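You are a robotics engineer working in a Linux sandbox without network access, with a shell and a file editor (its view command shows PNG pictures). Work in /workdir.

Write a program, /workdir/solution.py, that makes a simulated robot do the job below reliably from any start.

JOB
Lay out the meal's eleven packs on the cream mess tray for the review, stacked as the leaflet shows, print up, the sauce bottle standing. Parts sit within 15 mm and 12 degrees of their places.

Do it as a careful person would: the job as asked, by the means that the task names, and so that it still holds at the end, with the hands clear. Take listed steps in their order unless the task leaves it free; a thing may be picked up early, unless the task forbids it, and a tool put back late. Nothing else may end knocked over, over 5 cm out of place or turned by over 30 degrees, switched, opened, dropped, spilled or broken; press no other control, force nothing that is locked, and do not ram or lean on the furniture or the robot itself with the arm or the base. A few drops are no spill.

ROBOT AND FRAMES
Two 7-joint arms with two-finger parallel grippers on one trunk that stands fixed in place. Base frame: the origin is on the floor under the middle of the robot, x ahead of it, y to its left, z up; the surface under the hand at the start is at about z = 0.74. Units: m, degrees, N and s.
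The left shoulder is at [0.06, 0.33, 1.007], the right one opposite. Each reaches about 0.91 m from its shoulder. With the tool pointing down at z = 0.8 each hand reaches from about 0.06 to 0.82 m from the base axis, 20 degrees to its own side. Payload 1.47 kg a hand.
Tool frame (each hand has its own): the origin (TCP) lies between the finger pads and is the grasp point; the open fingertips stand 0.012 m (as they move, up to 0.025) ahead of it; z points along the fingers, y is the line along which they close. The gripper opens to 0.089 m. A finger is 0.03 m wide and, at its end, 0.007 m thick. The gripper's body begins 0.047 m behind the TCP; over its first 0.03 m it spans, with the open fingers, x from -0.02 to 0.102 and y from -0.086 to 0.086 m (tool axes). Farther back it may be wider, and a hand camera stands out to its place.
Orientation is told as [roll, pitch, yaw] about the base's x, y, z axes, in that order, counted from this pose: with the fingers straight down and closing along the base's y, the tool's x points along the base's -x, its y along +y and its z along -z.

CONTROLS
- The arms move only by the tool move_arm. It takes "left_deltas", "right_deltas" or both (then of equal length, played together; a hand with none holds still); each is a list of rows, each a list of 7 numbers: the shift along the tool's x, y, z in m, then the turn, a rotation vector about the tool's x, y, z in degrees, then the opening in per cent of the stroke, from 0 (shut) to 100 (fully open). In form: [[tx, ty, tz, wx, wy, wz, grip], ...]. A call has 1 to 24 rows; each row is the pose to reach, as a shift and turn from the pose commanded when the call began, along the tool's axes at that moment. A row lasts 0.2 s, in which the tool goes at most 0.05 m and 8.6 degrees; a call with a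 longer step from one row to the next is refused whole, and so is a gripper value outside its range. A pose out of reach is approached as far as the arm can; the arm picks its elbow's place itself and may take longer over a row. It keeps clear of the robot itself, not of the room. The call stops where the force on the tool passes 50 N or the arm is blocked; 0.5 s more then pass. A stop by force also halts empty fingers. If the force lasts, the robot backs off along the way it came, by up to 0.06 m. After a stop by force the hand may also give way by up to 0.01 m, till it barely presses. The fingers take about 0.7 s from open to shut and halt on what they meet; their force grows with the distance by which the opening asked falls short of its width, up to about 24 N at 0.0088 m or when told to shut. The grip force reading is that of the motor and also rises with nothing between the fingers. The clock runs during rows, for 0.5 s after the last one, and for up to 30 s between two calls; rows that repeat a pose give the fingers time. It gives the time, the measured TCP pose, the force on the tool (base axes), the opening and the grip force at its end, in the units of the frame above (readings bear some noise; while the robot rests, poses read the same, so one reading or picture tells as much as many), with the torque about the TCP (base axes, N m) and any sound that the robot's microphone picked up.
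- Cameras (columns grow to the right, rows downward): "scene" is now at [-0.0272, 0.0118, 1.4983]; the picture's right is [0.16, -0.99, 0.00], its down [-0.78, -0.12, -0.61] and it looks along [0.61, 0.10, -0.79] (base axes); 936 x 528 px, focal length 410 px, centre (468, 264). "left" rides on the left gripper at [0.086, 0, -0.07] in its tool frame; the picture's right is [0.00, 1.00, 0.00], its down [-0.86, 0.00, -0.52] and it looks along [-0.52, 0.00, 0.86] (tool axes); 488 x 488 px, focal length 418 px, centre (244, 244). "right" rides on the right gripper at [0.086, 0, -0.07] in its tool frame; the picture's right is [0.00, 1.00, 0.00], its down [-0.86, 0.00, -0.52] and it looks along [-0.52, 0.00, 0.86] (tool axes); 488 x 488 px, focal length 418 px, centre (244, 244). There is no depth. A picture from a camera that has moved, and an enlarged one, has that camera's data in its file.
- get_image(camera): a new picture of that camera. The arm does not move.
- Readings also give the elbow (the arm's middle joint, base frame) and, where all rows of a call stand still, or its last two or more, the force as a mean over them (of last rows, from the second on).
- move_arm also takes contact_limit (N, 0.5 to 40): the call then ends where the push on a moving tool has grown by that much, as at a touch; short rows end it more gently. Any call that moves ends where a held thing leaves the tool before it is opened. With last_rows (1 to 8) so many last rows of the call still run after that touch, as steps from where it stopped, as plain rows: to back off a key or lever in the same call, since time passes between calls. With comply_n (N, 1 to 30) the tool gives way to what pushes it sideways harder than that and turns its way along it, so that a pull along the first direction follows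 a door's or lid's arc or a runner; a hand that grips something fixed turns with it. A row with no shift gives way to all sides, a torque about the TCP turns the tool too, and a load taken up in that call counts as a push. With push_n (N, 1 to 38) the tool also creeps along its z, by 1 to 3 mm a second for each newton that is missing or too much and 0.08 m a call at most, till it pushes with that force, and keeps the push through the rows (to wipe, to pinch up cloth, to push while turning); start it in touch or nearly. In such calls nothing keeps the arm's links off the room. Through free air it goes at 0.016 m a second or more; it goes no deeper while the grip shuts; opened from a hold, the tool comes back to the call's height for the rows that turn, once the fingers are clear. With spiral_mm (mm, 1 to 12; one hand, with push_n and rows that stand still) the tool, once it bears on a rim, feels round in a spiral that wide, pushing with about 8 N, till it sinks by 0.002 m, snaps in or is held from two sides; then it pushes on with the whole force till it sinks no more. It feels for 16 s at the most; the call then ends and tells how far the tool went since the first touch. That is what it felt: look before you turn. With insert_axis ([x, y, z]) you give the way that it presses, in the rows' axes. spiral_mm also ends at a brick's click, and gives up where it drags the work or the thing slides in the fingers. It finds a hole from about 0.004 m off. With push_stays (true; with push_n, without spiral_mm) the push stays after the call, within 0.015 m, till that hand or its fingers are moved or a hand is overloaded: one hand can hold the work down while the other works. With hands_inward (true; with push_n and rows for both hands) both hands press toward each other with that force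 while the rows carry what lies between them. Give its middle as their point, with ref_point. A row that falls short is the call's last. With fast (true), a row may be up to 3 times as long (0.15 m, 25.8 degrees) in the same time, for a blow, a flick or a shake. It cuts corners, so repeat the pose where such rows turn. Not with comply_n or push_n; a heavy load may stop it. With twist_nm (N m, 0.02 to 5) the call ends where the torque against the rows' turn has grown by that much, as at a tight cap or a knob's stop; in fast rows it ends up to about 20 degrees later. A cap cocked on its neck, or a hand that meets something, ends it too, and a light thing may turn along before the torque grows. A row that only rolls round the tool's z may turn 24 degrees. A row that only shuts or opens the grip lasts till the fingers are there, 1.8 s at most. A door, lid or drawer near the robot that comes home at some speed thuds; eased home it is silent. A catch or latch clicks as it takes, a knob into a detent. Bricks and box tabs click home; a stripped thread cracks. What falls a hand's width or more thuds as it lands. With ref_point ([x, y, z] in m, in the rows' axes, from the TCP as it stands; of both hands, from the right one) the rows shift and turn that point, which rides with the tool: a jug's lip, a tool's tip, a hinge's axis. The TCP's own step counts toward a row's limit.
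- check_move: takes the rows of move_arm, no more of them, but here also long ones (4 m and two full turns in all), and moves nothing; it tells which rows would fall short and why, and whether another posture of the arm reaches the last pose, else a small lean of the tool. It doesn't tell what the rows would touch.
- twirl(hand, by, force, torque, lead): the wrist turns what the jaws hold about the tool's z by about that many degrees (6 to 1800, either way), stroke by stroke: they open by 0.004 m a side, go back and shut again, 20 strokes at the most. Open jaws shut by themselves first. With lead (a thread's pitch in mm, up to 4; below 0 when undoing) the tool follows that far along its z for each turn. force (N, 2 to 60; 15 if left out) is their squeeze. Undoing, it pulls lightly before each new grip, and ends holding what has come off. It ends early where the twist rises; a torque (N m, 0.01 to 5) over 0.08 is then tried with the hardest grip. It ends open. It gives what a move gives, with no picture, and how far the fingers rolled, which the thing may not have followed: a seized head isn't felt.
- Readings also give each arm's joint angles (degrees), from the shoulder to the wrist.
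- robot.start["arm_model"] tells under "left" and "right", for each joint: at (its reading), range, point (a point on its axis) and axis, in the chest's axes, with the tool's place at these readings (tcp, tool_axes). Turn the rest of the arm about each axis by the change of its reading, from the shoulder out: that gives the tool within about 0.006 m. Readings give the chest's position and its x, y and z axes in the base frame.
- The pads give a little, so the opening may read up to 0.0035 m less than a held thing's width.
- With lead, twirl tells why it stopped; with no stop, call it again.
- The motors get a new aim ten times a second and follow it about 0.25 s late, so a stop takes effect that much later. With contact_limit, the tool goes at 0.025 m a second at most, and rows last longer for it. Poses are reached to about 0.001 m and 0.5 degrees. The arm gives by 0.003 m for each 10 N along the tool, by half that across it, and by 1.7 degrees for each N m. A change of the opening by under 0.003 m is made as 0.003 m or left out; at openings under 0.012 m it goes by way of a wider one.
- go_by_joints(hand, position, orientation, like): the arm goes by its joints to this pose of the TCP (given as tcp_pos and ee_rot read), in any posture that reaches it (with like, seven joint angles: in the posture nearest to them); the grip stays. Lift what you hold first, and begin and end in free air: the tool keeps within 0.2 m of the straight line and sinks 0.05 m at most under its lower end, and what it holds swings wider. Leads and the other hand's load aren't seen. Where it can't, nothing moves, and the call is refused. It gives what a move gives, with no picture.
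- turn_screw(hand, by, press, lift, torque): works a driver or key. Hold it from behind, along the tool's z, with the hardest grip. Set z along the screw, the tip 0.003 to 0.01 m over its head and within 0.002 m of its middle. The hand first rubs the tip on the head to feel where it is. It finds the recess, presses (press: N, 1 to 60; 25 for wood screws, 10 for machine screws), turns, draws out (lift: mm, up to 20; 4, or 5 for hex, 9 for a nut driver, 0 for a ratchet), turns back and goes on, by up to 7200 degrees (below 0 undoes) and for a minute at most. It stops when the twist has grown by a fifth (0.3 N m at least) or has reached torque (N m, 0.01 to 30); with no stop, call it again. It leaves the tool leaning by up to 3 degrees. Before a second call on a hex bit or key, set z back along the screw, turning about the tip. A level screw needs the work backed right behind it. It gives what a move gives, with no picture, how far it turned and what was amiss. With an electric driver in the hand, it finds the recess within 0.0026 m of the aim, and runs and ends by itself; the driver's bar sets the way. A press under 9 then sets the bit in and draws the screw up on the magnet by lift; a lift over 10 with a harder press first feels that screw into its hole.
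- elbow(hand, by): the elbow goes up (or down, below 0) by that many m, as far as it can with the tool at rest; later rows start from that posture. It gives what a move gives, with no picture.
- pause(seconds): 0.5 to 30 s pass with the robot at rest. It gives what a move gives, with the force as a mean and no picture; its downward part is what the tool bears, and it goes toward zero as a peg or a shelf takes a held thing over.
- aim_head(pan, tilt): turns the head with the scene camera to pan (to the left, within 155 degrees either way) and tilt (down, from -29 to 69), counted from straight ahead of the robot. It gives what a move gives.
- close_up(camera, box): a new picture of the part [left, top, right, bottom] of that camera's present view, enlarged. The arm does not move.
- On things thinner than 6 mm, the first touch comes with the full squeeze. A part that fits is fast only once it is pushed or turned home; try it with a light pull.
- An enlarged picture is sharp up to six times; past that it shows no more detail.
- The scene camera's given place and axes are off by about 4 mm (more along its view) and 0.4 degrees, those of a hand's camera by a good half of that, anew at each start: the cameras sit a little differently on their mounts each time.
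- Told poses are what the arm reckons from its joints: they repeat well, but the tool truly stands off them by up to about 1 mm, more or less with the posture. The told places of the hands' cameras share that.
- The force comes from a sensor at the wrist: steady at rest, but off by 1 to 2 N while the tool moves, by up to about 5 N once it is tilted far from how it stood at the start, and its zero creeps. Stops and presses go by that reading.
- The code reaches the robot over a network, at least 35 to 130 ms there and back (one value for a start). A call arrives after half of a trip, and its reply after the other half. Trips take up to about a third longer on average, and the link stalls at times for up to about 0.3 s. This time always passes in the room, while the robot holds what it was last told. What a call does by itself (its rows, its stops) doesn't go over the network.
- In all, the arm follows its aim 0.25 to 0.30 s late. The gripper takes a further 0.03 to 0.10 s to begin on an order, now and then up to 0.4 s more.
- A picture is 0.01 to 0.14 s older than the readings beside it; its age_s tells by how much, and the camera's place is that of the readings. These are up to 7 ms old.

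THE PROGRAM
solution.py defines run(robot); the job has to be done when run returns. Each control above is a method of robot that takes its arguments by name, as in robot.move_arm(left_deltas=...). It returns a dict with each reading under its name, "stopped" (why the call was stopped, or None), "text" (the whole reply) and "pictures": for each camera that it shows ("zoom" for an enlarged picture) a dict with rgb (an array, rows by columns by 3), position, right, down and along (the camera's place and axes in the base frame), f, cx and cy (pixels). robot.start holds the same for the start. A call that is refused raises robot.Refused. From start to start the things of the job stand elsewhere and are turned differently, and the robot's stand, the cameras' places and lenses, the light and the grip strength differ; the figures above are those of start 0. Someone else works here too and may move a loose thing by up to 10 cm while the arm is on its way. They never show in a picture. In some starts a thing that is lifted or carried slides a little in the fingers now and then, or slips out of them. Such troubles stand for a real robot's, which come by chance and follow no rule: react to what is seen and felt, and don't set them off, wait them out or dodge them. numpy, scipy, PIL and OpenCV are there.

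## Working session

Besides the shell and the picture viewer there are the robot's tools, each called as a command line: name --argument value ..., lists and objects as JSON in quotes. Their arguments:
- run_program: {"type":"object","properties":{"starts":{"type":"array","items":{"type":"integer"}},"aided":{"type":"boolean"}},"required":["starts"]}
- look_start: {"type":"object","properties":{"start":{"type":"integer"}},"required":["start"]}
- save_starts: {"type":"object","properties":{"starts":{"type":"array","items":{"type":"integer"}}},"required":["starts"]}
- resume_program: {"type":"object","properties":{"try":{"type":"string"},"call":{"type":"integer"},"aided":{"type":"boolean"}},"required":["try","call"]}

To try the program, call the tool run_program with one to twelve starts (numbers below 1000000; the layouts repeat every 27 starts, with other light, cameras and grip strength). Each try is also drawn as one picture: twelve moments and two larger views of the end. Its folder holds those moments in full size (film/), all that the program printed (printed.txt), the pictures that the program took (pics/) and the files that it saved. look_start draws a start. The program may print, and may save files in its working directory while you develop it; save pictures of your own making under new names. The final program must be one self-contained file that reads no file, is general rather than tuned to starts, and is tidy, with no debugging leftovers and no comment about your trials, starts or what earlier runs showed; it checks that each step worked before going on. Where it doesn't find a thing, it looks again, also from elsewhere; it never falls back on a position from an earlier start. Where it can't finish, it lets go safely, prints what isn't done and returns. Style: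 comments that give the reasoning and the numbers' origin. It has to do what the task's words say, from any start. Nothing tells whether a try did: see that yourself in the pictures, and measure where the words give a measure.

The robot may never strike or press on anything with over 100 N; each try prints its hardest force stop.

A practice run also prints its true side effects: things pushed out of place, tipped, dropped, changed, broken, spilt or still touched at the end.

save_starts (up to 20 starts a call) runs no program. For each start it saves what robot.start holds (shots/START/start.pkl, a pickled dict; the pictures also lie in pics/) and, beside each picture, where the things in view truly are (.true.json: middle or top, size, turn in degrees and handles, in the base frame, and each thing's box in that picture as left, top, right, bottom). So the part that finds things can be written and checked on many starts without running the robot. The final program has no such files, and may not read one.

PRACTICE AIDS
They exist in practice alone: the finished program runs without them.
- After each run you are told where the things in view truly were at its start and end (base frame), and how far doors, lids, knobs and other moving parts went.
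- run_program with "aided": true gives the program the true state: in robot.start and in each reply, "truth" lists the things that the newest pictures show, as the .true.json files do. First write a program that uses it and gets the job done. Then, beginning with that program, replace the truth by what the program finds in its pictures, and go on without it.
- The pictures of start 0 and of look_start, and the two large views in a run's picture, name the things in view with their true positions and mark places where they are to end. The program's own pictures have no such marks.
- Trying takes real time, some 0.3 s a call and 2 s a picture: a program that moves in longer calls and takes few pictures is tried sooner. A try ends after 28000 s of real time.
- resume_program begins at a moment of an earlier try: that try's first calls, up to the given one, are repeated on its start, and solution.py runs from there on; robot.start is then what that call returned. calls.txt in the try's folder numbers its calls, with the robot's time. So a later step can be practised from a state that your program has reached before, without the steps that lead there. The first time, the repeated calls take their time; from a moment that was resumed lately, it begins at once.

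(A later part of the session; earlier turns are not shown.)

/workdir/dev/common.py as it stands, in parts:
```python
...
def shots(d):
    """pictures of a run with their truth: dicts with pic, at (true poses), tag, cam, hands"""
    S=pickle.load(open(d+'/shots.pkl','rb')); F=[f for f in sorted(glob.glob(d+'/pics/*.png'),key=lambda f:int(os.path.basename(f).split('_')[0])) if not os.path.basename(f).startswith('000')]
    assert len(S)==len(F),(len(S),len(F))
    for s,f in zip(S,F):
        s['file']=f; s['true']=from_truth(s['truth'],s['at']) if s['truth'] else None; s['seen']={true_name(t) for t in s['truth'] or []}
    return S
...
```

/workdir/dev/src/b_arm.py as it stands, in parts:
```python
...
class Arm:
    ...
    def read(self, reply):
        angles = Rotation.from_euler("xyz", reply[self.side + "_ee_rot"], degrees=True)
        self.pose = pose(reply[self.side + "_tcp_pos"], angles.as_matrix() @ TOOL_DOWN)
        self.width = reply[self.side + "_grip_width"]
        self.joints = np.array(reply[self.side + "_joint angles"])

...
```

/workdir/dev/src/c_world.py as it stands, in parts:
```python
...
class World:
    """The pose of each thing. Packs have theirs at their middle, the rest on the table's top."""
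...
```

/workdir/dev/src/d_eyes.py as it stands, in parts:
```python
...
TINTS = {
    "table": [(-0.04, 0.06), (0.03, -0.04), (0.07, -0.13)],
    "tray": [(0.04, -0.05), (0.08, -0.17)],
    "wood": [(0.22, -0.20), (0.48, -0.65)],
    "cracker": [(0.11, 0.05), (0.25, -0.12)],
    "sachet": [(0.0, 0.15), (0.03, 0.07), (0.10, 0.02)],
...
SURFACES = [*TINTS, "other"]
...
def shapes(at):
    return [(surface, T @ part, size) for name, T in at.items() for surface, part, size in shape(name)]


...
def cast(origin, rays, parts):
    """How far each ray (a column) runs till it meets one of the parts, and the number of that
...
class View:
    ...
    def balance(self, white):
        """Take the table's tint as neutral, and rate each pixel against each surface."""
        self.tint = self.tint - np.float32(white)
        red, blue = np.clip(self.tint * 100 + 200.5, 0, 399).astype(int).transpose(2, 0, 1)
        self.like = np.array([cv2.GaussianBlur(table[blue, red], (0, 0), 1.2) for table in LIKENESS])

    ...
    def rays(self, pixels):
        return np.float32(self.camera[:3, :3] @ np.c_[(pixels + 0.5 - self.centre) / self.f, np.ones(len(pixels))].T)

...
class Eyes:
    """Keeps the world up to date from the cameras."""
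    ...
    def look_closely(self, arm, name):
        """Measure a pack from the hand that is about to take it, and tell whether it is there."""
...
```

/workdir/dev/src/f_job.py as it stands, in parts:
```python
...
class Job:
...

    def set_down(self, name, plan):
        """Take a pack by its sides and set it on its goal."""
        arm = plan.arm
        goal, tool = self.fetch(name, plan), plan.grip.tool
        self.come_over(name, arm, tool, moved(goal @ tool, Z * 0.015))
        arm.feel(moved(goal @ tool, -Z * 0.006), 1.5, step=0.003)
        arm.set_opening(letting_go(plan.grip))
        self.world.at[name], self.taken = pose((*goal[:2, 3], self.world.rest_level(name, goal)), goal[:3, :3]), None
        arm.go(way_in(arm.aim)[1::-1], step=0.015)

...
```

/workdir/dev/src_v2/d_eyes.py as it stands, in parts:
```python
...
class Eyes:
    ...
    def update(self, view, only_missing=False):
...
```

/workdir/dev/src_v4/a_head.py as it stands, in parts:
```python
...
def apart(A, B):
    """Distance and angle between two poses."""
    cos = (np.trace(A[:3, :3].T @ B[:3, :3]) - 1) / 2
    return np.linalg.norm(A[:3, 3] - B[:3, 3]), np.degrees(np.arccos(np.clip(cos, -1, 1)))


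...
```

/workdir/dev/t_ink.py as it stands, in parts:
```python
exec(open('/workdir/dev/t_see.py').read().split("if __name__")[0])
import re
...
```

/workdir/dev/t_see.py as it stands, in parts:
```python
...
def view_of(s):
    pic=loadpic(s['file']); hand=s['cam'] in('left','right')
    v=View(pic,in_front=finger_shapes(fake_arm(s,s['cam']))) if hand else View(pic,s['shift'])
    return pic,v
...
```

run_program --starts '[141,1,5,8,9,19,28,29]' --aided true

```text
start 141: the program ran to its end; ended at 680 s after 371 calls; force stops 0; side effects: none; picture: runs/024_start141/film.png
truly, at the start (base frame, m): mess tray middle [0.665, 0.042, 0.749], turned -84.0 degrees; stew carton middle [0.602, -0.356, 0.809], turned -83.0 degrees; heater sleeve middle [0.596, -0.31, 0.806], turned -83.0 degrees; raisin pouch middle [0.641, -0.209, 0.802], turned -83.0 degrees; cake pouch middle [0.526, -0.225, 0.802], turned -83.0 degrees; sundries pack middle [0.59, -0.263, 0.798], turned -83.0 degrees; cracker pouch middle [0.714, 0.38, 0.791], turned -107.0 degrees; jam pouch middle [0.535, 0.44, 0.748], turned 49.0 degrees; mint roll middle [0.862, 0.337, 0.749], turned 44.0 degrees; orange drink sachet middle [0.7, 0.335, 0.787], turned -107.0 degrees; match box middle [0.849, 0.474, 0.748], turned 32.0 degrees; mini sauce bottle middle [0.671, 0.52, 0.772], turned 68.0 degrees; pouch rack middle [0.593, -0.286, 0.764], turned -82.0 degrees
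truly, at the end (base frame, m): mess tray middle [0.665, 0.041, 0.749], turned -84.0 degrees; stew carton middle [0.685, -0.068, 0.753], turned 97.0 degrees; heater sleeve middle [0.677, -0.061, 0.768], turned 96.0 degrees; raisin pouch middle [0.724, -0.059, 0.779], turned -83.0 degrees; cake pouch middle [0.528, -0.251, 0.802], turned 117.0 degrees; sundries pack middle [0.59, -0.263, 0.798], turned 117.0 degrees; cracker pouch middle [0.664, 0.058, 0.751], turned -84.0 degrees; jam pouch middle [0.535, 0.44, 0.748], turned 49.0 degrees; mint roll middle [0.862, 0.337, 0.749], turned 44.0 degrees; orange drink sachet middle [0.607, 0.166, 0.747], turned -84.0 degrees; match box middle [0.849, 0.474, 0.748], turned 32.0 degrees; mini sauce bottle middle [0.671, 0.52, 0.772], turned 68.0 degrees
cracker: x
cracker: the grip missed
cracker: the grip missed
cracker: the grip missed
cracker: the grip missed
sachet: x
stew: x
heater: x
cake: x
raisins: x
Not done: cake, sundries, matches, mints, jam, bottle.
cra DROP-rise ! mis-cra1004/173 (688 197/13) id180~90/996 cra:set mis-cra1008/92 ! mis-cra1001/169 (684 199/7) id180~90/997 cra:set mis-cra1014/90 ! cra:set mis-cra1029/91 ! mis-cra1000/169 (683 196/7) id180~90/997 cra:set mis-cra998/92 ! mis-cra1000/169 (684 196/8) id180~90/995 cra:set mis-cra1000/91 ! (-308 85/90) cra sac DROP-lift ! (-161 113/90) sac ste DROP-lift ! (289 -102/90) ste mis-ste37/4 ! ste ! ste mis-ste45/8 ! ste ! ste mis-ste15/0 (7 21/0) ste:sli (6 10/1) hea DROP-rise ! (235 -108/90) hea cak DROP-low ! (170 -119/90) (170 -120/90) (169 -120/90) rai DROP-high ! (3 -12/1) rai:sli

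start 1: the program ran to its end; ended at 376 s after 221 calls; force stops 0; side effects: none; picture: runs/024_start1/film.png
truly, at the start (base frame, m): mess tray middle [0.486, -0.044, 0.749], turned 162.0 degrees; stew carton middle [0.644, -0.408, 0.809], turned -84.0 degrees; heater sleeve middle [0.639, -0.361, 0.806], turned -84.0 degrees; raisin pouch middle [0.686, -0.261, 0.802], turned -84.0 degrees; cake pouch middle [0.57, -0.274, 0.802], turned -84.0 degrees; sundries pack middle [0.634, -0.314, 0.798], turned -84.0 degrees; cracker pouch middle [0.637, 0.283, 0.791], turned -109.0 degrees; jam pouch middle [0.639, 0.42, 0.748], turned -85.0 degrees; mint roll middle [0.411, 0.219, 0.749], turned -25.0 degrees; orange drink sachet middle [0.621, 0.238, 0.787], turned -109.0 degrees; match box middle [0.778, 0.466, 0.748], turned 52.0 degrees; mini sauce bottle middle [0.793, 0.253, 0.772], turned 106.0 degrees; pouch rack middle [0.636, -0.338, 0.764], turned -83.0 degrees; pouch rack middle [0.629, 0.26, 0.764], turned -109.0 degrees
truly, at the end (base frame, m): mess tray middle [0.486, -0.044, 0.749], turned 162.0 degrees; stew carton middle [0.383, -0.011, 0.753], turned 162.0 degrees; heater sleeve middle [0.641, -0.37, 0.804], turned 97.0 degrees; raisin pouch middle [0.686, -0.261, 0.802], turned 97.0 degrees; cake pouch middle [0.57, -0.274, 0.802], turned 97.0 degrees; sundries pack middle [0.634, -0.314, 0.798], turned 97.0 degrees; cracker pouch middle [0.514, -0.05, 0.751], turned -18.0 degrees; jam pouch middle [0.639, 0.42, 0.748], turned -85.0 degrees; mint roll middle [0.411, 0.219, 0.749], turned -25.0 degrees; orange drink sachet middle [0.621, -0.039, 0.747], turned -18.0 degrees; match box middle [0.778, 0.466,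 0.748], turned 52.0 degrees; mini sauce bottle middle [0.793, 0.253, 0.772], turned 106.0 degrees
cracker: x
cracker: the grip missed
sachet: x
stew: x
heater: x
Not done: heater, cake, raisins, sundries, matches, mints, jam, bottle.
cra DROP-lift ! mis-cra957/168 (-548 441/74) id180~90/953 cra:set mis-cra956/91 ! (-24 -355/90) cra (-6 -3/1) sac DROP-lift ! (81 -262/90) sac ste DROP-lift ! mis-ste31/90 (-394 283/75) id90~90/3 ste hea DROP-low ! lost-heater id0~110/1066 lost-heater id0~110/1057 lost-heater id0~110/1058

start 5: the program ran to its end; ended at 308 s after 183 calls; force stops 0; side effects: none; picture: runs/024_start5/film.png
truly, at the start (base frame, m): mess tray middle [0.616, 0.008, 0.749], turned -176.0 degrees; stew carton middle [0.693, -0.393, 0.809], turned -75.0 degrees; heater sleeve middle [0.68, -0.348, 0.806], turned -75.0 degrees; raisin pouch middle [0.711, -0.242, 0.802], turned -75.0 degrees; cake pouch middle [0.599, -0.273, 0.802], turned -75.0 degrees; sundries pack middle [0.668, -0.303, 0.798], turned -75.0 degrees; cracker pouch middle [0.725, 0.266, 0.791], turned -88.0 degrees; jam pouch middle [0.747, 0.358, 0.748], turned -29.0 degrees; mint roll middle [0.556, 0.321, 0.749], turned 114.0 degrees; orange drink sachet middle [0.727, 0.219, 0.787], turned -88.0 degrees; match box middle [0.893, 0.379, 0.748], turned -13.0 degrees; mini sauce bottle middle [0.857, 0.444, 0.772], turned -25.0 degrees
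truly, at the end (base frame, m): mess tray middle [0.616, 0.008, 0.749], turned -176.0 degrees; stew carton middle [0.469, -0.006, 0.764], turned -175.0 degrees; heater sleeve middle [0.68, -0.348, 0.806], turned 106.0 degrees; raisin pouch middle [0.711, -0.242, 0.802], turned 106.0 degrees; cake pouch middle [0.599, -0.273, 0.802], turned 106.0 degrees; sundries pack middle [0.668, -0.303, 0.798], turned 106.0 degrees; cracker pouch middle [0.621, 0.002, 0.759], turned 4.0 degrees; jam pouch middle [0.747, 0.358, 0.748], turned -29.0 degrees; mint roll middle [0.556, 0.321, 0.749], turned 114.0 degrees; orange drink sachet middle [0.732, 0.061, 0.747], turned 4.0 degrees; match box middle [0.893, 0.379, 0.748], turned -13.0 degrees; mini sauce bottle middle [0.857, 0.444, 0.772], turned -25.0 degrees
cracker: x
cracker: the grip missed
cracker: the grip missed
sachet: x
stew: x
Not done: cracker, stew, heater, cake, raisins, sundries, matches, mints, jam, bottle.
cra DROP-high ! mis-cra732/178 (-287 676/85) id180~90/717 mis-cra732/179 (-286 676/86) id180~90/715 cra:set mis-cra743/91 ! cra:set mis-cra763/95 ! mis-cra732/178 (-286 676/85) id180~90/710 cra:set mis-cra733/91 ! cra:set mis-cra732/91 ! mis-cra732/178 (-287 676/85) id180~90/712 sac DROP-rise ! (-7 -154/90) sac (6 3/1) ste DROP-high ! mis-ste17/1 (30 4/0) id0~11/6 (39 2/1) id0~11/13 mis-ste12/0 (56 3/1) id0~11/8

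start 8: the program ran to its end; ended at 433 s after 254 calls; force stops 0; side effects: none; picture: runs/024_start8/film.png
truly, at the start (base frame, m): mess tray middle [0.607, -0.05, 0.749], turned -1.0 degrees; stew carton middle [0.612, -0.384, 0.809], turned -76.0 degrees; heater sleeve middle [0.6, -0.339, 0.806], turned -76.0 degrees; raisin pouch middle [0.634, -0.233, 0.802], turned -76.0 degrees; cake pouch middle [0.521, -0.262, 0.802], turned -76.0 degrees; sundries pack middle [0.589, -0.293, 0.798], turned -76.0 degrees; cracker pouch middle [0.702, 0.228, 0.791], turned -62.0 degrees; jam pouch middle [0.478, 0.228, 0.748], turned -102.0 degrees; mint roll middle [0.886, 0.148, 0.749], turned -132.0 degrees; orange drink sachet middle [0.725, 0.187, 0.787], turned -62.0 degrees; match box middle [0.663, 0.348, 0.748], turned 144.0 degrees; mini sauce bottle middle [0.775, 0.394, 0.772], turned -147.0 degrees; pouch rack middle [0.595, -0.316, 0.764], turned -76.0 degrees; pouch rack middle [0.713, 0.208, 0.764], turned -62.0 degrees
truly, at the end (base frame, m): mess tray middle [0.607, -0.05, 0.749], turned -1.0 degrees; stew carton middle [0.71, -0.056, 0.753], turned 179.0 degrees; heater sleeve middle [0.715, -0.052, 0.768], turned 178.0 degrees; raisin pouch middle [0.638, -0.259, 0.802], turned -72.0 degrees; cake pouch middle [0.715, -0.098, 0.779], turned 180.0 degrees; sundries pack middle [0.589, -0.294, 0.798], turned 71.0 degrees; cracker pouch middle [0.673, 0.29, 0.748], turned 117.0 degrees; jam pouch middle [0.478, 0.228, 0.748], turned -102.0 degrees; mint roll middle [0.886, 0.148, 0.749], turned -132.0 degrees; orange drink sachet middle [0.482, -0.098, 0.747], turned -1.0 degrees; match box middle [0.648, 0.385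, 0.748], turned 137.0 degrees; mini sauce bottle middle [0.775, 0.394, 0.772], turned -147.0 degrees
cracker: x
sachet: x
stew: x
heater: x
cake: x
raisins: x
Not done: cracker, raisins, sundries, matches, mints, jam, bottle.
mis-sma13/1 mis-mat13/0 mis-min16/1 mis-bot16/0 cra DROP-low ! mis-cra2/180 (85 342/63) id180~180/1 (86 342/180) id180~180/2 (86 342/180) id180~180/2 sac DROP-lift ! (246 286/90) sac ste DROP-lift ! mis-ste41/91 (-60 -341/89) id90~90/9 ste hea DROP-high ! (13 2/4) hea:sli cak DROP-lift ! (-187 -170/90) cak rai DROP-low ! (-75 -256/90) (-74 -256/90) (-73 -256/90)

start 9: the program ran to its end; ended at 750 s after 446 calls; force stops 0; side effects: none; picture: runs/024_start9/film.png
truly, at the start (base frame, m): mess tray middle [0.618, 0.035, 0.749], turned -90.0 degrees; stew carton middle [0.632, -0.37, 0.809], turned -63.0 degrees; heater sleeve middle [0.61, -0.328, 0.806], turned -63.0 degrees; raisin pouch middle [0.618, -0.218, 0.802], turned -63.0 degrees; cake pouch middle [0.515, -0.271, 0.802], turned -63.0 degrees; sundries pack middle [0.589, -0.286, 0.798], turned -63.0 degrees; cracker pouch middle [0.495, 0.347, 0.791], turned -85.0 degrees; jam pouch middle [0.614, 0.447, 0.748], turned 7.0 degrees; mint roll middle [0.41, 0.2, 0.749], turned 85.0 degrees; orange drink sachet middle [0.499, 0.3, 0.787], turned -85.0 degrees; match box middle [0.722, 0.429, 0.748], turned -40.0 degrees; mini sauce bottle middle [0.67, 0.315, 0.772], turned 94.0 degrees; pouch rack middle [0.497, 0.323, 0.764], turned -85.0 degrees; pouch rack middle [0.599, -0.307, 0.764], turned -63.0 degrees
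truly, at the end (base frame, m): mess tray middle [0.618, 0.034, 0.749], turned -90.0 degrees; stew carton middle [0.613, -0.069, 0.753], turned 90.0 degrees; heater sleeve middle [0.617, -0.066, 0.768], turned 90.0 degrees; raisin pouch middle [0.662, -0.069, 0.779], turned -89.0 degrees; cake pouch middle [0.571, -0.07, 0.779], turned 91.0 degrees; sundries pack middle [0.621, -0.149, 0.775], turned -75.0 degrees; cracker pouch middle [0.496, 0.347, 0.791], turned -85.0 degrees; jam pouch middle [0.614, 0.447, 0.748], turned 7.0 degrees; mint roll middle [0.41, 0.2, 0.749], turned 85.0 degrees; orange drink sachet middle [0.504, 0.256, 0.757], turned 95.0 degrees; match box middle [0.722, 0.429, 0.748], turned -40.0 degrees; mini sauce bottle middle [0.67, 0.315, 0.772], turned 94.0 degrees; pouch rack middle [0.497, 0.324, 0.764], turned -85.0 degrees
cracker: x
cracker: the grip missed
cracker: the grip missed
cracker: the grip missed
cracker: the grip missed
sachet: x
stew: x
heater: x
cake: x
raisins: x
sundries: x
Not done: cracker, sachet, sundries, matches, mints, jam, bottle.
cra DROP-rise ! mis-cra1020/175 (652 270/2) id90~90/993 cra:set mis-cra992/90 ! cra:set mis-cra999/90 ! mis-cra1018/175 (650 270/1) id180~90/1004 cra:set mis-cra1023/90 ! cra:set mis-cra1020/90 ! mis-cra1020/176 (651 270/0) id180~90/1004 cra:set mis-cra1020/90 ! cra:set mis-cra1016/90 ! mis-cra1020/175 (652 269/2) id90~90/993 cra:set mis-cra993/90 ! cra:set mis-cra994/90 ! mis-cra1019/176 (651 268/0) id90~90/995 sac DROP-low ! mis-sac5/152 (-96 -67/1) id180~152/7 mis-sac6/28 (-96 -65/180) id180~152/7 mis-sac5/28 (-96 -67/180) id180~152/7 ste DROP-lift ! mis-ste99/90 (326 90/24) id90~90/5 ste ste:sli hea DROP-lift ! mis-hea42/90 (263 33/19) id90~87/4 hea cak DROP-lift ! mis-cak33/97 (222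 -32/68) id90~90/1 cak (-8 -1/0) cak:sli rai DROP-lift ! (149 -43/90) rai (15 1/0) rai:sli sun DROP-high ! mis-sun20/17 (90 14/2) id0~29/17 mis-sun22/23 (72 -10/7) id0~29/10 mis-sun31/5 (61 -16/10) id0~29/21

start 19: the program ran to its end; ended at 570 s after 326 calls; force stops 0; side effects: none; picture: runs/024_start19/film.png
truly, at the start (base frame, m): mess tray middle [0.61, -0.139, 0.749], turned -177.0 degrees; stew carton middle [0.678, -0.443, 0.809], turned -90.0 degrees; heater sleeve middle [0.678, -0.396, 0.806], turned -90.0 degrees; raisin pouch middle [0.735, -0.302, 0.802], turned -90.0 degrees; cake pouch middle [0.619, -0.303, 0.802], turned -90.0 degrees; sundries pack middle [0.678, -0.349, 0.798], turned -90.0 degrees; cracker pouch middle [0.742, 0.274, 0.791], turned -91.0 degrees; jam pouch middle [0.576, 0.294, 0.748], turned 84.0 degrees; mint roll middle [0.513, 0.039, 0.749], turned 157.0 degrees; orange drink sachet middle [0.741, 0.227, 0.787], turned -91.0 degrees; match box middle [0.896, 0.339, 0.748], turned -156.0 degrees; mini sauce bottle middle [0.728, 0.055, 0.772], turned 146.0 degrees; pouch rack middle [0.678, -0.373, 0.764], turned -90.0 degrees; pouch rack middle [0.742, 0.251, 0.764], turned -91.0 degrees
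truly, at the end (base frame, m): mess tray middle [0.61, -0.139, 0.749], turned -177.0 degrees; stew carton middle [0.504, -0.146, 0.753], turned -177.0 degrees; heater sleeve middle [0.505, -0.149, 0.768], turned 179.0 degrees; raisin pouch middle [0.509, -0.192, 0.779], turned -174.0 degrees; cake pouch middle [0.499, -0.096, 0.779], turned -177.0 degrees; sundries pack middle [0.503, -0.143, 0.792], turned -178.0 degrees; cracker pouch middle [0.634, -0.142, 0.751], turned 5.0 degrees; jam pouch middle [0.576, 0.294, 0.748], turned 84.0 degrees; mint roll middle [0.513, 0.039, 0.749], turned 157.0 degrees; orange drink sachet middle [0.727, -0.087, 0.747], turned 3.0 degrees; match box middle [0.896, 0.339, 0.748], turned -156.0 degrees; mini sauce bottle middle [0.728, 0.055, 0.772], turned 146.0 degrees
cracker: x
cracker: stopped in row 5 (left hand): the held thing left the tool; the commanded pose is now the measured one
sachet: x
stew: x
heater: x
right hand: stopped (right hand): the held thing left the tool; the commanded pose is now the measured one
cake: x
raisins: x
sundries: x
Not done: matches, mints, jam, bottle.
cra DROP-lift ! (-132 -409/90) cra ! (-132 -408/90) cra sac DROP-high ! (19 -3/3) id0~16/9 sac:sli ste DROP-lift ! (-160 308/90) ste hea DROP-high ! (-19 37/23) hea:sli (-3 8/6) hea:sli cak DROP-lift ! (-110 213/90) cak rai DROP-lift ! (-225 122/90) rai sun DROP-low ! (17 -6/11) sun:sli

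start 28: the program ran to its end; ended at 737 s after 444 calls; force stops 1, the hardest at 50 N; side effects: none; picture: runs/024_start28/film.png
truly, at the start (base frame, m): mess tray middle [0.486, -0.044, 0.749], turned 162.0 degrees; stew carton middle [0.644, -0.408, 0.809], turned -84.0 degrees; heater sleeve middle [0.639, -0.361, 0.806], turned -84.0 degrees; raisin pouch middle [0.686, -0.261, 0.802], turned -84.0 degrees; cake pouch middle [0.57, -0.274, 0.802], turned -84.0 degrees; sundries pack middle [0.634, -0.314, 0.798], turned -84.0 degrees; cracker pouch middle [0.637, 0.283, 0.791], turned -109.0 degrees; jam pouch middle [0.639, 0.42, 0.748], turned -85.0 degrees; mint roll middle [0.411, 0.219, 0.749], turned -25.0 degrees; orange drink sachet middle [0.621, 0.238, 0.787], turned -109.0 degrees; match box middle [0.778, 0.466, 0.748], turned 52.0 degrees; mini sauce bottle middle [0.793, 0.253, 0.772], turned 106.0 degrees; pouch rack middle [0.629, 0.26, 0.764], turned -109.0 degrees
truly, at the end (base frame, m): mess tray middle [0.489, -0.045, 0.749], turned 162.0 degrees; stew carton middle [0.391, -0.01, 0.753], turned 163.0 degrees; heater sleeve middle [0.39, -0.007, 0.768], turned 162.0 degrees; raisin pouch middle [0.371, -0.058, 0.779], turned 162.0 degrees; cake pouch middle [0.398, 0.034, 0.779], turned 163.0 degrees; sundries pack middle [0.506, -0.051, 0.765], turned 164.0 degrees; cracker pouch middle [0.516, -0.052, 0.751], turned -18.0 degrees; jam pouch middle [0.639, 0.42, 0.748], turned -85.0 degrees; mint roll middle [0.411, 0.219, 0.749], turned -25.0 degrees; orange drink sachet middle [0.627, -0.041, 0.747], turned -18.0 degrees; match box middle [0.778, 0.466, 0.748], turned 52.0 degrees; mini sauce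 bottle middle [0.793, 0.253, 0.772], turned 106.0 degrees
cracker: x
sachet: x
stew: x
heater: x
cake: x
raisins: x
sundries: x
cracker: the grip missed
cracker: the grip missed
cracker: the grip missed
cracker: the grip missed
cracker: the grip missed
Not done: cracker, sundries, matches, mints, jam, bottle.
cra DROP-rise ! (-25 -354/90) cra (-7 -2/0) sac DROP-lift ! (80 -263/90) sac ste DROP-lift ! (-367 291/90) ste (-4 -6/0) hea DROP-low ! mis-hea9/11 (-358 258/90) hea mis-hea6/11 (-4 -7/0) cak DROP-lift ! (-258 241/90) cak (-7 -6/1) cak:sli rai DROP-rise ! (-353 96/90) rai rai:sli sun DROP-high ! mis-sun22/180 (-139 -2/1) id180~180/17 cra:set mis-cra707/72 ! cra:set mis-cra711/70 ! mis-cra690/72 (-534 445/73) id180~0/674 cra:set mis-cra676/180 ! mis-cra690/73 (-535 445/73) id180~0/671 cra:set mis-cra676/180 ! mis-cra690/72 (-533 445/72) id180~0/675 cra:set mis-cra686/180 ! cra:set mis-cra678/180 ! mis-cra691/73 (-535 445/73) id180~0/675 cra:set mis-cra678/180 ! mis-cra690/72 (-534 444/73) id180~0/675 mis-cra675/180 (-482 479/180) id180~180/17 mis-cra675/180 (-482 479/180) id180~180/17

start 29: the program ran to its end; ended at 280 s after 163 calls; force stops 0; side effects: none; picture: runs/024_start29/film.png
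truly, at the start (base frame, m): mess tray middle [0.474, -0.006, 0.749], turned -167.0 degrees; stew carton middle [0.567, -0.436, 0.809], turned -123.0 degrees; heater sleeve middle [0.593, -0.396, 0.806], turned -123.0 degrees; raisin pouch middle [0.692, -0.348, 0.802], turned -123.0 degrees; cake pouch middle [0.594, -0.286, 0.802], turned -123.0 degrees; sundries pack middle [0.618, -0.357, 0.798], turned -123.0 degrees; cracker pouch middle [0.624, 0.237, 0.791], turned -90.0 degrees; jam pouch middle [0.785, 0.27, 0.748], turned 152.0 degrees; mint roll middle [0.6, 0.333, 0.749], turned -69.0 degrees; orange drink sachet middle [0.624, 0.19, 0.787], turned -90.0 degrees; match box middle [0.389, 0.201, 0.748], turned 162.0 degrees; mini sauce bottle middle [0.908, 0.353, 0.772], turned 101.0 degrees; pouch rack middle [0.624, 0.213, 0.764], turned -90.0 degrees; pouch rack middle [0.605, -0.376, 0.764], turned -123.0 degrees
truly, at the end (base frame, m): mess tray middle [0.474, -0.006, 0.749], turned -167.0 degrees; stew carton middle [0.568, -0.436, 0.809], turned -123.0 degrees; heater sleeve middle [0.593, -0.396, 0.806], turned -123.0 degrees; raisin pouch middle [0.692, -0.348, 0.802], turned -123.0 degrees; cake pouch middle [0.594, -0.285, 0.802], turned -123.0 degrees; sundries pack middle [0.618, -0.356, 0.798], turned -123.0 degrees; cracker pouch middle [0.495, -0.002, 0.751], turned 13.0 degrees; jam pouch middle [0.785, 0.27, 0.748], turned 152.0 degrees; mint roll middle [0.6, 0.333, 0.749], turned -69.0 degrees; orange drink sachet middle [0.58, 0.067, 0.747], turned 13.0 degrees; match box middle [0.389, 0.201, 0.748], turned 162.0 degrees; mini sauce bottle middle [0.908, 0.353, 0.772], turned 101.0 degrees; pouch rack middle [0.606, -0.376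, 0.764], turned -122.0 degrees
cracker: x
sachet: x
stew: it isn't where it was
stew: it isn't where it was
stew: it isn't where it was
stew: x
stew: it isn't where it was
stew: it isn't where it was
stew: it isn't where it was
stew: it isn't where it was
stew: it isn't where it was
Not done: stew, heater, cake, raisins, sundries, matches, mints, jam, bottle.
cra DROP-rise ! (-178 -201/90) cra sac DROP-lift ! (-63 -112/90) sac ste ! mis-ste12/0 (-109 449/90) ste mis-ste14/1 ! (-105 446/90) ste ! (-101 441/90) ste DROP-low ! (-104 443/90) ste ! (-105 446/90) ste ! (-100 439/90) ste ! (-101 441/90) ste ! (-100 440/90) ste ! (-103 442/90)
```

```bash
cd /workdir/dev; cat t_see.py; cat common.py | head -60; grep -n "lay stew" -A5 ../runs/024_start29/log.txt | head -14 | cut -c1-160
```

```text
"""t_see.py run n1 n2..: overlay of the program's belief after the picture of call n (next shot's 'at'), yellow; """
exec(open('/workdir/dev/common.py').read())
def view_of(s):
    pic=loadpic(s['file']); hand=s['cam'] in('left','right')
    v=View(pic,in_front=finger_shapes(fake_arm(s,s['cam']))) if hand else View(pic,s['shift'])
    return pic,v
if __name__=='__main__':
    d=glob.glob('/workdir/runs/'+sys.argv[1])[-1]; S=shots(d); ims=[]
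    for n in map(int,sys.argv[2:]):
        i=min(range(len(S)),key=lambda i:abs(S[i]['n']-n)); s=S[i]; pic,v=view_of(s); print(s['n'],s['cam'],s['tag'])
        ims.append(overlay(pic,v,shapes(S[min(i+1,len(S)-1)]['at']),gamma=.8))
    mosaic(ims,2 if len(ims)<5 else 3,'m',1 if len(ims)<5 else .7)
import pickle,time,sys,json,glob,os
for f in sorted(glob.glob('/workdir/dev/src/*.py')): exec(compile(open(f).read(),f,'exec'))
exec(open('/workdir/dev/truthlib.py').read())
np.set_printoptions(precision=3,suppress=True,linewidth=170)
class Rb: pass
def layout(s):
    r=Rb(); r.start=pickle.load(open(f'/workdir/shots/{s}/start.pkl','rb'))
    T=[]
    for c in ['scene','left','right']: T+=json.load(open(f'/workdir/shots/{s}/pics/000_{c}.true.json'))['things']
    w=World(); w.at=from_truth(T); g=json.load(open('/workdir/dev/leaflets.json'))[str(s%27)]; w.at['leaflet']=level(g[0],g[1],TABLE,g[2])
    return r,w
def loadpic(p):
    d=json.load(open(p[:-4]+'.json')); d['rgb']=cv2.imread(p)[...,::-1].copy(); return d
def proj(pic,P):
    cam=pose(pic['position'],np.array([pic['right'],pic['down'],pic['along']]).T)
    l=(np.asarray(P)-cam[:3,3])@cam[:3,:3]; return np.array([pic['cx'],pic['cy']])+pic['f']*l[...,:2]/l[...,2:]
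def rectify(pic,T,z,w,h,k=4000):
    """image of the plane z (in frame T), x to the right, y up"""
    xs=(np.arange(int(w*k))+.5)/k-w/2; ys=h/2-(np.arange(int(h*k))+.5)/k
    P=np.stack([*np.meshgrid(xs,ys),np.full((len(ys),len(xs)),z)],-1)
    uv=proj(pic,carry(T,P)).astype(np.float32)-.5
    return cv2.remap(pic['rgb'],uv[...,0],uv[...,1],cv2.INTER_CUBIC)[...,::-1].copy()
def shots(d):
    """pictures of a run with their truth: dicts with pic, at (true poses), tag, cam, hands"""
    S=pickle.load(open(d+'/shots.pkl','rb')); F=[f for f in sorted(glob.glob(d+'/pics/*.png'),key=lambda f:int(os.path.basename(f).split('_')[0])) if not os.path.basename(f).startswith('000')]
    assert len(S)==len(F),(len(S),len(F))
    for s,f in zip(S,F):
        s['file']=f; s['true']=from_truth(s['truth'],s['at']) if s['truth'] else None; s['seen']={true_name(t) for t in s['truth'] or []}
    return S
def mosaic(ims,cols,name='m',fx=1):
    h=max(i.shape[0] for i in ims); w=max(i.shape[1] for i in ims)
    ims=[cv2.copyMakeBorder(i,0,h-i.shape[0],0,w-i.shape[1],0) for i in ims]; ims+=[ims[0]*0]*(-len(ims)%cols)
    m=np.vstack([np.hstack(ims[i:i+cols]) for i in range(0,len(ims),cols)])
    cv2.imwrite(f'/workdir/dev/v/{name}.png',cv2.resize(m,None,fx=fx,fy=fx,interpolation=cv2.INTER_AREA))
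class FA: pass
def fake_arm(s,side):
    a=FA(); p,r,w=s['hands'][side]; a.pose=pose(p,Rotation.from_euler('xyz',r,degrees=True).as_matrix()@TOOL_DOWN); a.width=w; return a
def overlay(pic,v,parts,gamma=.7,col=(0,255,255),im=None):
    h,w=v.light.shape; px=np.mgrid[:h,:w].reshape(2,-1)[::-1].T
    lab=cast(v.camera[:3,3],v.rays(px),v.fixed+parts)[1].reshape(h,w)
    if im is None: im=np.uint8(255*(pic['rgb'][...,::-1]/255)**gamma).copy()
    e=np.zeros((h,w),bool); e[1:]|=lab[1:]!=lab[:-1]; e[:,1:]|=lab[:,1:]!=lab[:,:-1]; im[e]=col; return im
99:93 t167.7 lay stew right cost 0.1 grip 0.0 width 0.021
100-94 t170.3   move r 2  -> [0.3204, -0.5602, 1.04] [0.1, 0.0, 160.2] F[0.0, 0.2, 0.0] w0.0429 j [-40, -26, -1, 130, -1, 76, -21]  
101-95 t172.0   swing r -> [0.5685, -0.436, 0.9252] [0.2, 0.0, 147.3] w0.0429 j [-12, 12, 0, 110, 0, 59, 21] off 0 
102-96 t172.0 SETBACK it isn't where it was
103-97 t174.4   swing r -> [0.3192, -0.5603, 1.0398] [0.0, 0.5, 159.9] w0.0429 j [-40, -26, -2, 130, 0, 76, -21] off 2 
104-98 t174.4 MISSEEN stew 12/0
--
106:98 t174.4 lay stew right cost 0.5 grip 0.0 width 0.021
107-99 t176.9   move r 2  -> [0.3199, -0.5604, 1.0402] [0.1, 0.1, 160.0] F[0.0, 0.3, 0.2] w0.0429 j [-40, -26, -1, 130, -1, 76, -21]  
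108-100 t180.2   swing r -> [0.576, -0.4447, 0.9248] [0.0, 0.2, -32.5] w0.0429 j [-59, 21, 52, 107, -18, 62, -147] off 2 
109-101 t180.2 MISSEEN stew 14/1
110-101 t180.2 SETBACK it isn't where it was
111-102 t184.2   swing r -> [0.3201, -0.5602, 1.0395] [0.0, 0.0, 160.1] w0.0429 j [-40, -26, -1, 130, 0, 76, -21] off 1 
--
```

```bash
cd /workdir/dev; cat > t_stew.py <<'EOF'
exec(open('/workdir/dev/t_see.py').read().split("if __name__")[0])
from multiprocessing import Pool
def work(d):
    out=[]
    try: S=shots(d)
    except Exception as e: return []
    seen=set()
    for s in S:
        if s['cam'] in('left','right') and s['tag'].split()[:1] in(['lay'],['set_down'],['slide']) and s['true'] and s['tag'] not in seen:
            seen.add(s['tag']); n=s['tag'].split()[1]
            if n not in s['at'] or s['cam'] not in s['white']: continue
            pic,v=view_of(s); v.balance(s['white'][s['cam']]); w=World(); w.at=dict(s['at']); e=Eyes(None,w)
            e.hand_view=lambda arm: v; f0=v.fit; fits=[]
            def f(*a):
                r=f0(*a); fits.append(r); return r
            v.fit=f; e.look_closely(None,n); r=fits[-1]
            t=s['true'].get(n); 
            out.append((s['tag'],d.split('/')[-1],s['n'],r.fit,r.shown,apart(w.at[n],t)[0] if t is not None else -1,fits[0].fit))
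    return out
if __name__=='__main__':
    ds=sum([sorted(glob.glob('/workdir/runs/'+a)) for a in sys.argv[1:]],[])
    R=sum(Pool(2).map(work,ds),[]); pickle.dump(R,open('/tmp/closefits.pkl','wb'))
    for tag in sorted({r[0] for r in R}):
        rr=sorted([r for r in R if r[0]==tag and r[5]<.02],key=lambda r:r[3])
        if rr: print(tag,len(rr),'median %.2f'%rr[len(rr)//2][3],' '.join('%s#%d %.2f/%.2f'%(r[1].replace('_start',':'),r[2],r[3],r[4]) for r in rr[:4]),'minshown %.2f'%min(r[4] for r in rr))
EOF
OMP_NUM_THREADS=1 python3 t_stew.py '019_*' '020_*' '022_*' '023_*' '024_*'; python3 t_see.py '024_start29' 96 101; 
```

```text
lay cake 39 median 0.82 019:94#92 0.71/1.00 020:105#109 0.73/1.00 020:98#99 0.73/1.00 020:102#90 0.73/1.00 minshown 0.99
lay cracker 43 median 0.64 024:19#19 0.44/1.00 019:88#19 0.46/1.00 023:135#18 0.47/1.00 020:97#18 0.47/1.00 minshown 0.92
lay heater 40 median 0.66 022:35#145 0.33/0.89 024:8#151 0.34/0.89 019:94#73 0.43/0.95 019:81#75 0.46/0.83 minshown 0.83
lay raisins 39 median 0.73 019:94#119 0.53/1.00 020:102#116 0.56/1.00 020:98#126 0.58/1.00 022:35#275 0.59/1.00 minshown 1.00
lay sachet 43 median 0.57 024:19#70 0.22/1.00 023:135#36 0.24/1.00 022:31#102 0.34/1.00 020:97#37 0.40/1.00 minshown 1.00
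lay stew 43 median 0.66 022:29#159 0.11/0.96 024:29#96 0.11/0.94 023:143#58 0.34/0.92 020:103#68 0.35/0.95 minshown 0.82
lay sundries 31 median 0.75 020:102#142 0.46/1.00 019:96#155 0.52/1.00 020:104#153 0.57/1.00 020:98#153 0.57/1.00 minshown 1.00
set_down bottle 30 median 0.65 020:107#212 0.46/1.00 023:139#222 0.49/1.00 023:146#251 0.50/1.00 020:103#236 0.52/1.00 minshown 1.00
set_down cake 5 median 0.89 022:29#236 0.62/1.00 022:33#191 0.66/1.00 022:35#194 0.89/1.00 022:31#207 0.90/1.00 minshown 0.97
set_down cracker 4 median 0.84 022:29#40 0.76/0.70 022:33#38 0.83/0.83 022:35#38 0.84/0.89 022:32#39 0.85/0.82 minshown 0.70
set_down jam 30 median 0.83 019:88#199 0.73/1.00 023:136#242 0.77/1.00 023:142#227 0.78/1.00 023:145#221 0.78/1.00 minshown 0.94
set_down matches 30 median 0.86 023:146#184 0.78/1.00 020:103#172 0.80/1.00 019:91#157 0.81/1.00 019:94#152 0.82/1.00 minshown 1.00
set_down mints 30 median 0.81 020:103#190 0.71/1.00 019:96#204 0.74/1.00 020:98#198 0.74/1.00 020:107#177 0.74/1.00 minshown 1.00
set_down raisins 3 median 0.75 022:32#276 0.60/1.00 022:31#294 0.75/0.80 022:29#340 0.94/1.00 minshown 0.80
set_down sachet 3 median 0.63 022:29#136 0.56/1.00 022:35#100 0.63/0.97 022:32#85 0.64/1.00 minshown 0.97
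set_down stew 1 median 0.62 023:141#90 0.62/1.00 minshown 1.00
slide cake 21 median 0.87 020:105#129 0.81/0.95 019:83#116 0.81/1.00 023:143#127 0.82/0.95 020:106#122 0.82/1.00 minshown 0.95
slide cracker 4 median 0.88 020:106#33 0.71/0.86 023:144#35 0.79/0.90 022:35#63 0.88/0.92 020:99#41 0.90/0.90 minshown 0.86
slide heater 12 median 0.66 020:98#90 0.34/0.96 023:145#96 0.56/0.94 022:29#205 0.58/0.95 023:146#98 0.61/0.94 minshown 0.90
slide raisins 18 median 0.74 020:98#144 0.56/0.90 019:96#145 0.56/0.99 023:136#141 0.62/0.99 023:145#142 0.67/0.96 minshown 0.90
slide sachet 7 median 0.79 020:104#52 0.70/0.92 020:106#60 0.72/0.93 024:19#94 0.74/0.79 019:93#55 0.79/0.97 minshown 0.79
slide stew 3 median 0.58 024:141#245 0.50/0.92 023:143#79 0.58/0.93 024:9#239 0.65/0.92 minshown 0.92
slide sundries 23 median 0.90 020:98#171 0.51/0.98 019:96#174 0.56/0.99 020:102#159 0.59/0.98 019:83#162 0.64/0.99 minshown 0.96
96 right lay stew
101 right lay stew
```

View /workdir/dev/v/m.png

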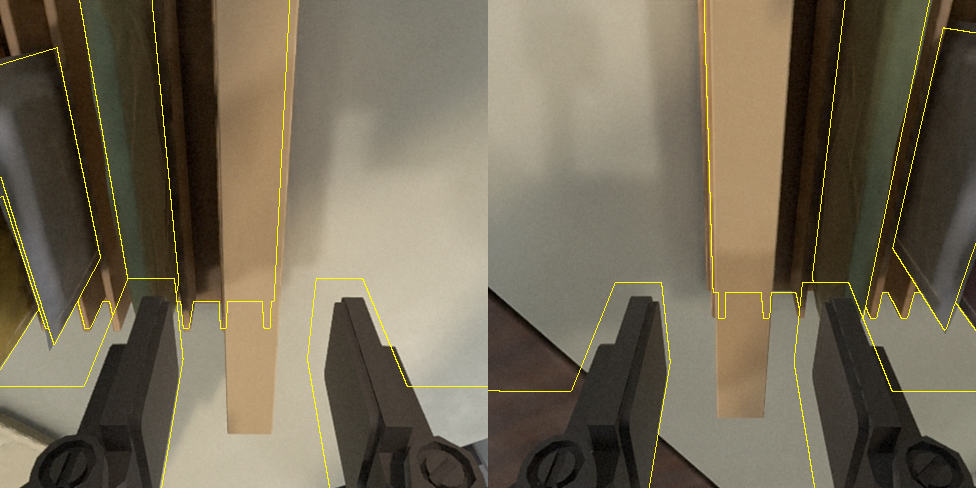

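```bash
cd /workdir/dev; cat > t_tint2.py <<'EOF'
exec(open('/workdir/dev/t_see.py').read().split("if __name__")[0])
from multiprocessing import Pool
def work(d):
    out=[]
    try: S=shots(d)
    except Exception as e: return []
    seen=set()
    for i,s in enumerate(S):
        if s['cam'] in('left','right') and s['tag'] in('lay stew','lay sachet','lay heater','lay cracker') and s['true'] and s['tag'] not in seen:
            seen.add(s['tag']); n=s['tag'].split()[1]
            pic,v=view_of(s); v.balance(s['white'][s['cam']]); at=dict(s['at']); at.update({k:T for k,T in s['true'].items() if k!='leaflet'})
            px=np.mgrid[:488:2,:488:2].reshape(2,-1)[::-1].T
            lab=cast(v.camera[:3,3],v.rays(px),v.fixed+shapes(at))[1].reshape(244,244)
            r={}
            for k in (n,'wood','table'):
                m=cv2.erode(np.uint8(lab==SURFACES.index(k)),np.ones((5,5)))>0
                if m.sum()>30: r[k]=np.median(v.tint[::2,::2][m],0)
            out.append((n,d.split('/')[-1].replace('_start',':'),r))
    return out
if __name__=='__main__':
    ds=sum([sorted(glob.glob('/workdir/runs/'+a)) for a in sys.argv[1:]],[])
    R=sum(Pool(2).map(work,ds),[])
    for n in ('stew','sachet','heater','cracker'):
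        rr=sorted([r for r in R if r[0]==n and n in r[2]],key=lambda r:-r[2][n][0])
        print(n,TINTS[n])
        for r in rr[:7]+rr[len(rr)//2:][:1]+rr[-3:]: print('  ',r[1],*['%s %.2f %.2f |'%(k,*t) for k,t in r[2].items()])
EOF
OMP_NUM_THREADS=1 python3 t_tint2.py '019_*' '020_*' '023_*' '024_*'; python3 t_see.py '023_start135' 36 ; cp v/m.png v/a.png;  python3 t_see.py '024_start19' 70; python3 -c "
import cv2,numpy as np
a=cv2.imread('v/a.png')[:,:488];b=cv2.imread('v/m.png')[:,:488];cv2.imwrite('v/m.png',np.hstack([a,b]))"
```

```text
stew [(0.15, -0.11), (0.18, -0.2), (0.2, -0.4)]
   024:29 stew 0.20 -0.21 | wood 0.42 -0.54 | table 0.03 -0.00 |
   019:81 stew 0.19 -0.19 | wood 0.34 -0.40 | table 0.04 -0.02 |
   023:143 stew 0.18 -0.21 | wood 0.33 -0.39 | table 0.04 -0.04 |
   020:97 stew 0.17 -0.16 | wood 0.40 -0.50 | table 0.02 -0.00 |
   023:139 stew 0.17 -0.15 | wood 0.38 -0.41 | table -0.02 0.04 |
   019:88 stew 0.17 -0.17 | wood 0.46 -0.50 | table 0.01 0.00 |
   024:19 stew 0.17 -0.15 | wood 0.40 -0.53 | table 0.01 -0.00 |
   023:144 stew 0.14 -0.12 | wood 0.33 -0.35 | table -0.02 0.03 |
   020:103 stew 0.11 -0.08 | wood 0.32 -0.37 | table -0.04 0.07 |
   020:102 stew 0.10 -0.11 | wood 0.32 -0.36 | table -0.05 0.06 |
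   024:8 stew 0.10 -0.08 | wood 0.38 -0.46 | table -0.04 0.06 |
sachet [(0.0, 0.15), (0.03, 0.07), (0.1, 0.02)]
   019:91 sachet 0.12 -0.06 | wood 0.27 -0.30 | table 0.00 0.00 |
   023:135 sachet 0.09 -0.05 | wood 0.28 -0.34 | table 0.01 -0.02 |
   023:142 sachet 0.09 -0.05 | wood 0.26 -0.30 | table 0.00 -0.01 |
   024:19 sachet 0.08 -0.05 | wood 0.27 -0.32 | table 0.01 -0.00 |
   023:140 sachet 0.08 -0.02 | wood 0.25 -0.24 | table 0.00 -0.00 |
   019:93 sachet 0.07 -0.01 | wood 0.25 -0.26 | table 0.00 -0.00 |
   019:88 sachet 0.07 -0.02 | wood 0.27 -0.31 | table 0.01 -0.00 |
   023:138 sachet 0.04 0.02 | wood 0.26 -0.28 | table 0.01 -0.03 |
   023:136 sachet -0.00 0.09 | wood 0.25 -0.27 | table -0.00 -0.00 |
   020:104 sachet -0.01 0.08 | wood 0.26 -0.27 | table 0.01 -0.04 |
   020:98 sachet -0.01 0.11 | wood 0.23 -0.22 | table -0.01 -0.00 |
heater [(-0.06, -0.08), (-0.13, -0.17), (0.05, -0.28)]
   020:97 heater -0.02 -0.19 | wood 0.37 -0.47 | table 0.01 -0.00 |
   019:81 heater -0.03 -0.18 | wood 0.33 -0.34 | table 0.03 -0.00 |
   024:141 heater -0.04 -0.14 | wood 0.27 -0.21 | table 0.00 0.03 |
   023:143 heater -0.04 -0.18 | wood 0.33 -0.37 | table 0.02 -0.01 |
   024:9 heater -0.05 -0.14 | wood 0.40 -0.54 | table 0.02 0.02 |
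   024:19 heater -0.06 -0.19 | wood 0.35 -0.42 | table 0.01 -0.00 |
   023:140 heater -0.06 -0.17 | wood 0.32 -0.34 | table 0.01 0.00 |
   023:137 heater -0.08 -0.15 | wood 0.32 -0.35 | table -0.05 0.09 |
   020:102 heater -0.14 -0.09 | wood 0.32 -0.37 | table -0.05 0.06 |
   019:94 heater -0.15 -0.09 | wood 0.33 -0.39 | table -0.05 0.06 |
   020:98 heater -0.16 -0.04 | wood 0.27 -0.27 | table -0.06 0.09 |
cracker [(0.11, 0.05), (0.25, -0.12)]
   023:135 cracker 0.18 -0.11 | wood 0.28 -0.34 | table 0.02 -0.03 |
   019:88 cracker 0.18 -0.08 | wood 0.31 -0.41 | table 0.01 -0.01 |
   024:19 cracker 0.18 -0.08 | wood 0.28 -0.33 | table 0.01 -0.01 |
   020:121 cracker 0.18 -0.07 | wood 0.29 -0.35 | table 0.01 -0.02 |
   023:142 cracker 0.17 -0.11 | wood 0.28 -0.37 | table 0.01 -0.02 |
   019:84 cracker 0.17 -0.08 | wood 0.28 -0.36 | table 0.01 -0.02 |
   023:140 cracker 0.17 -0.07 | wood 0.26 -0.28 | table 0.00 -0.01 |
   020:105 cracker 0.15 -0.06 | wood 0.26 -0.30 | table -0.00 -0.01 |
   020:106 cracker 0.14 -0.03 | wood 0.23 -0.21 | table -0.01 -0.00 |
   019:83 cracker 0.13 -0.03 | wood 0.24 -0.26 | table -0.02 -0.00 |
   020:98 cracker 0.13 -0.01 | wood 0.24 -0.26 | table -0.02 -0.00 |
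36 left lay sachet
70 left lay sachet
```

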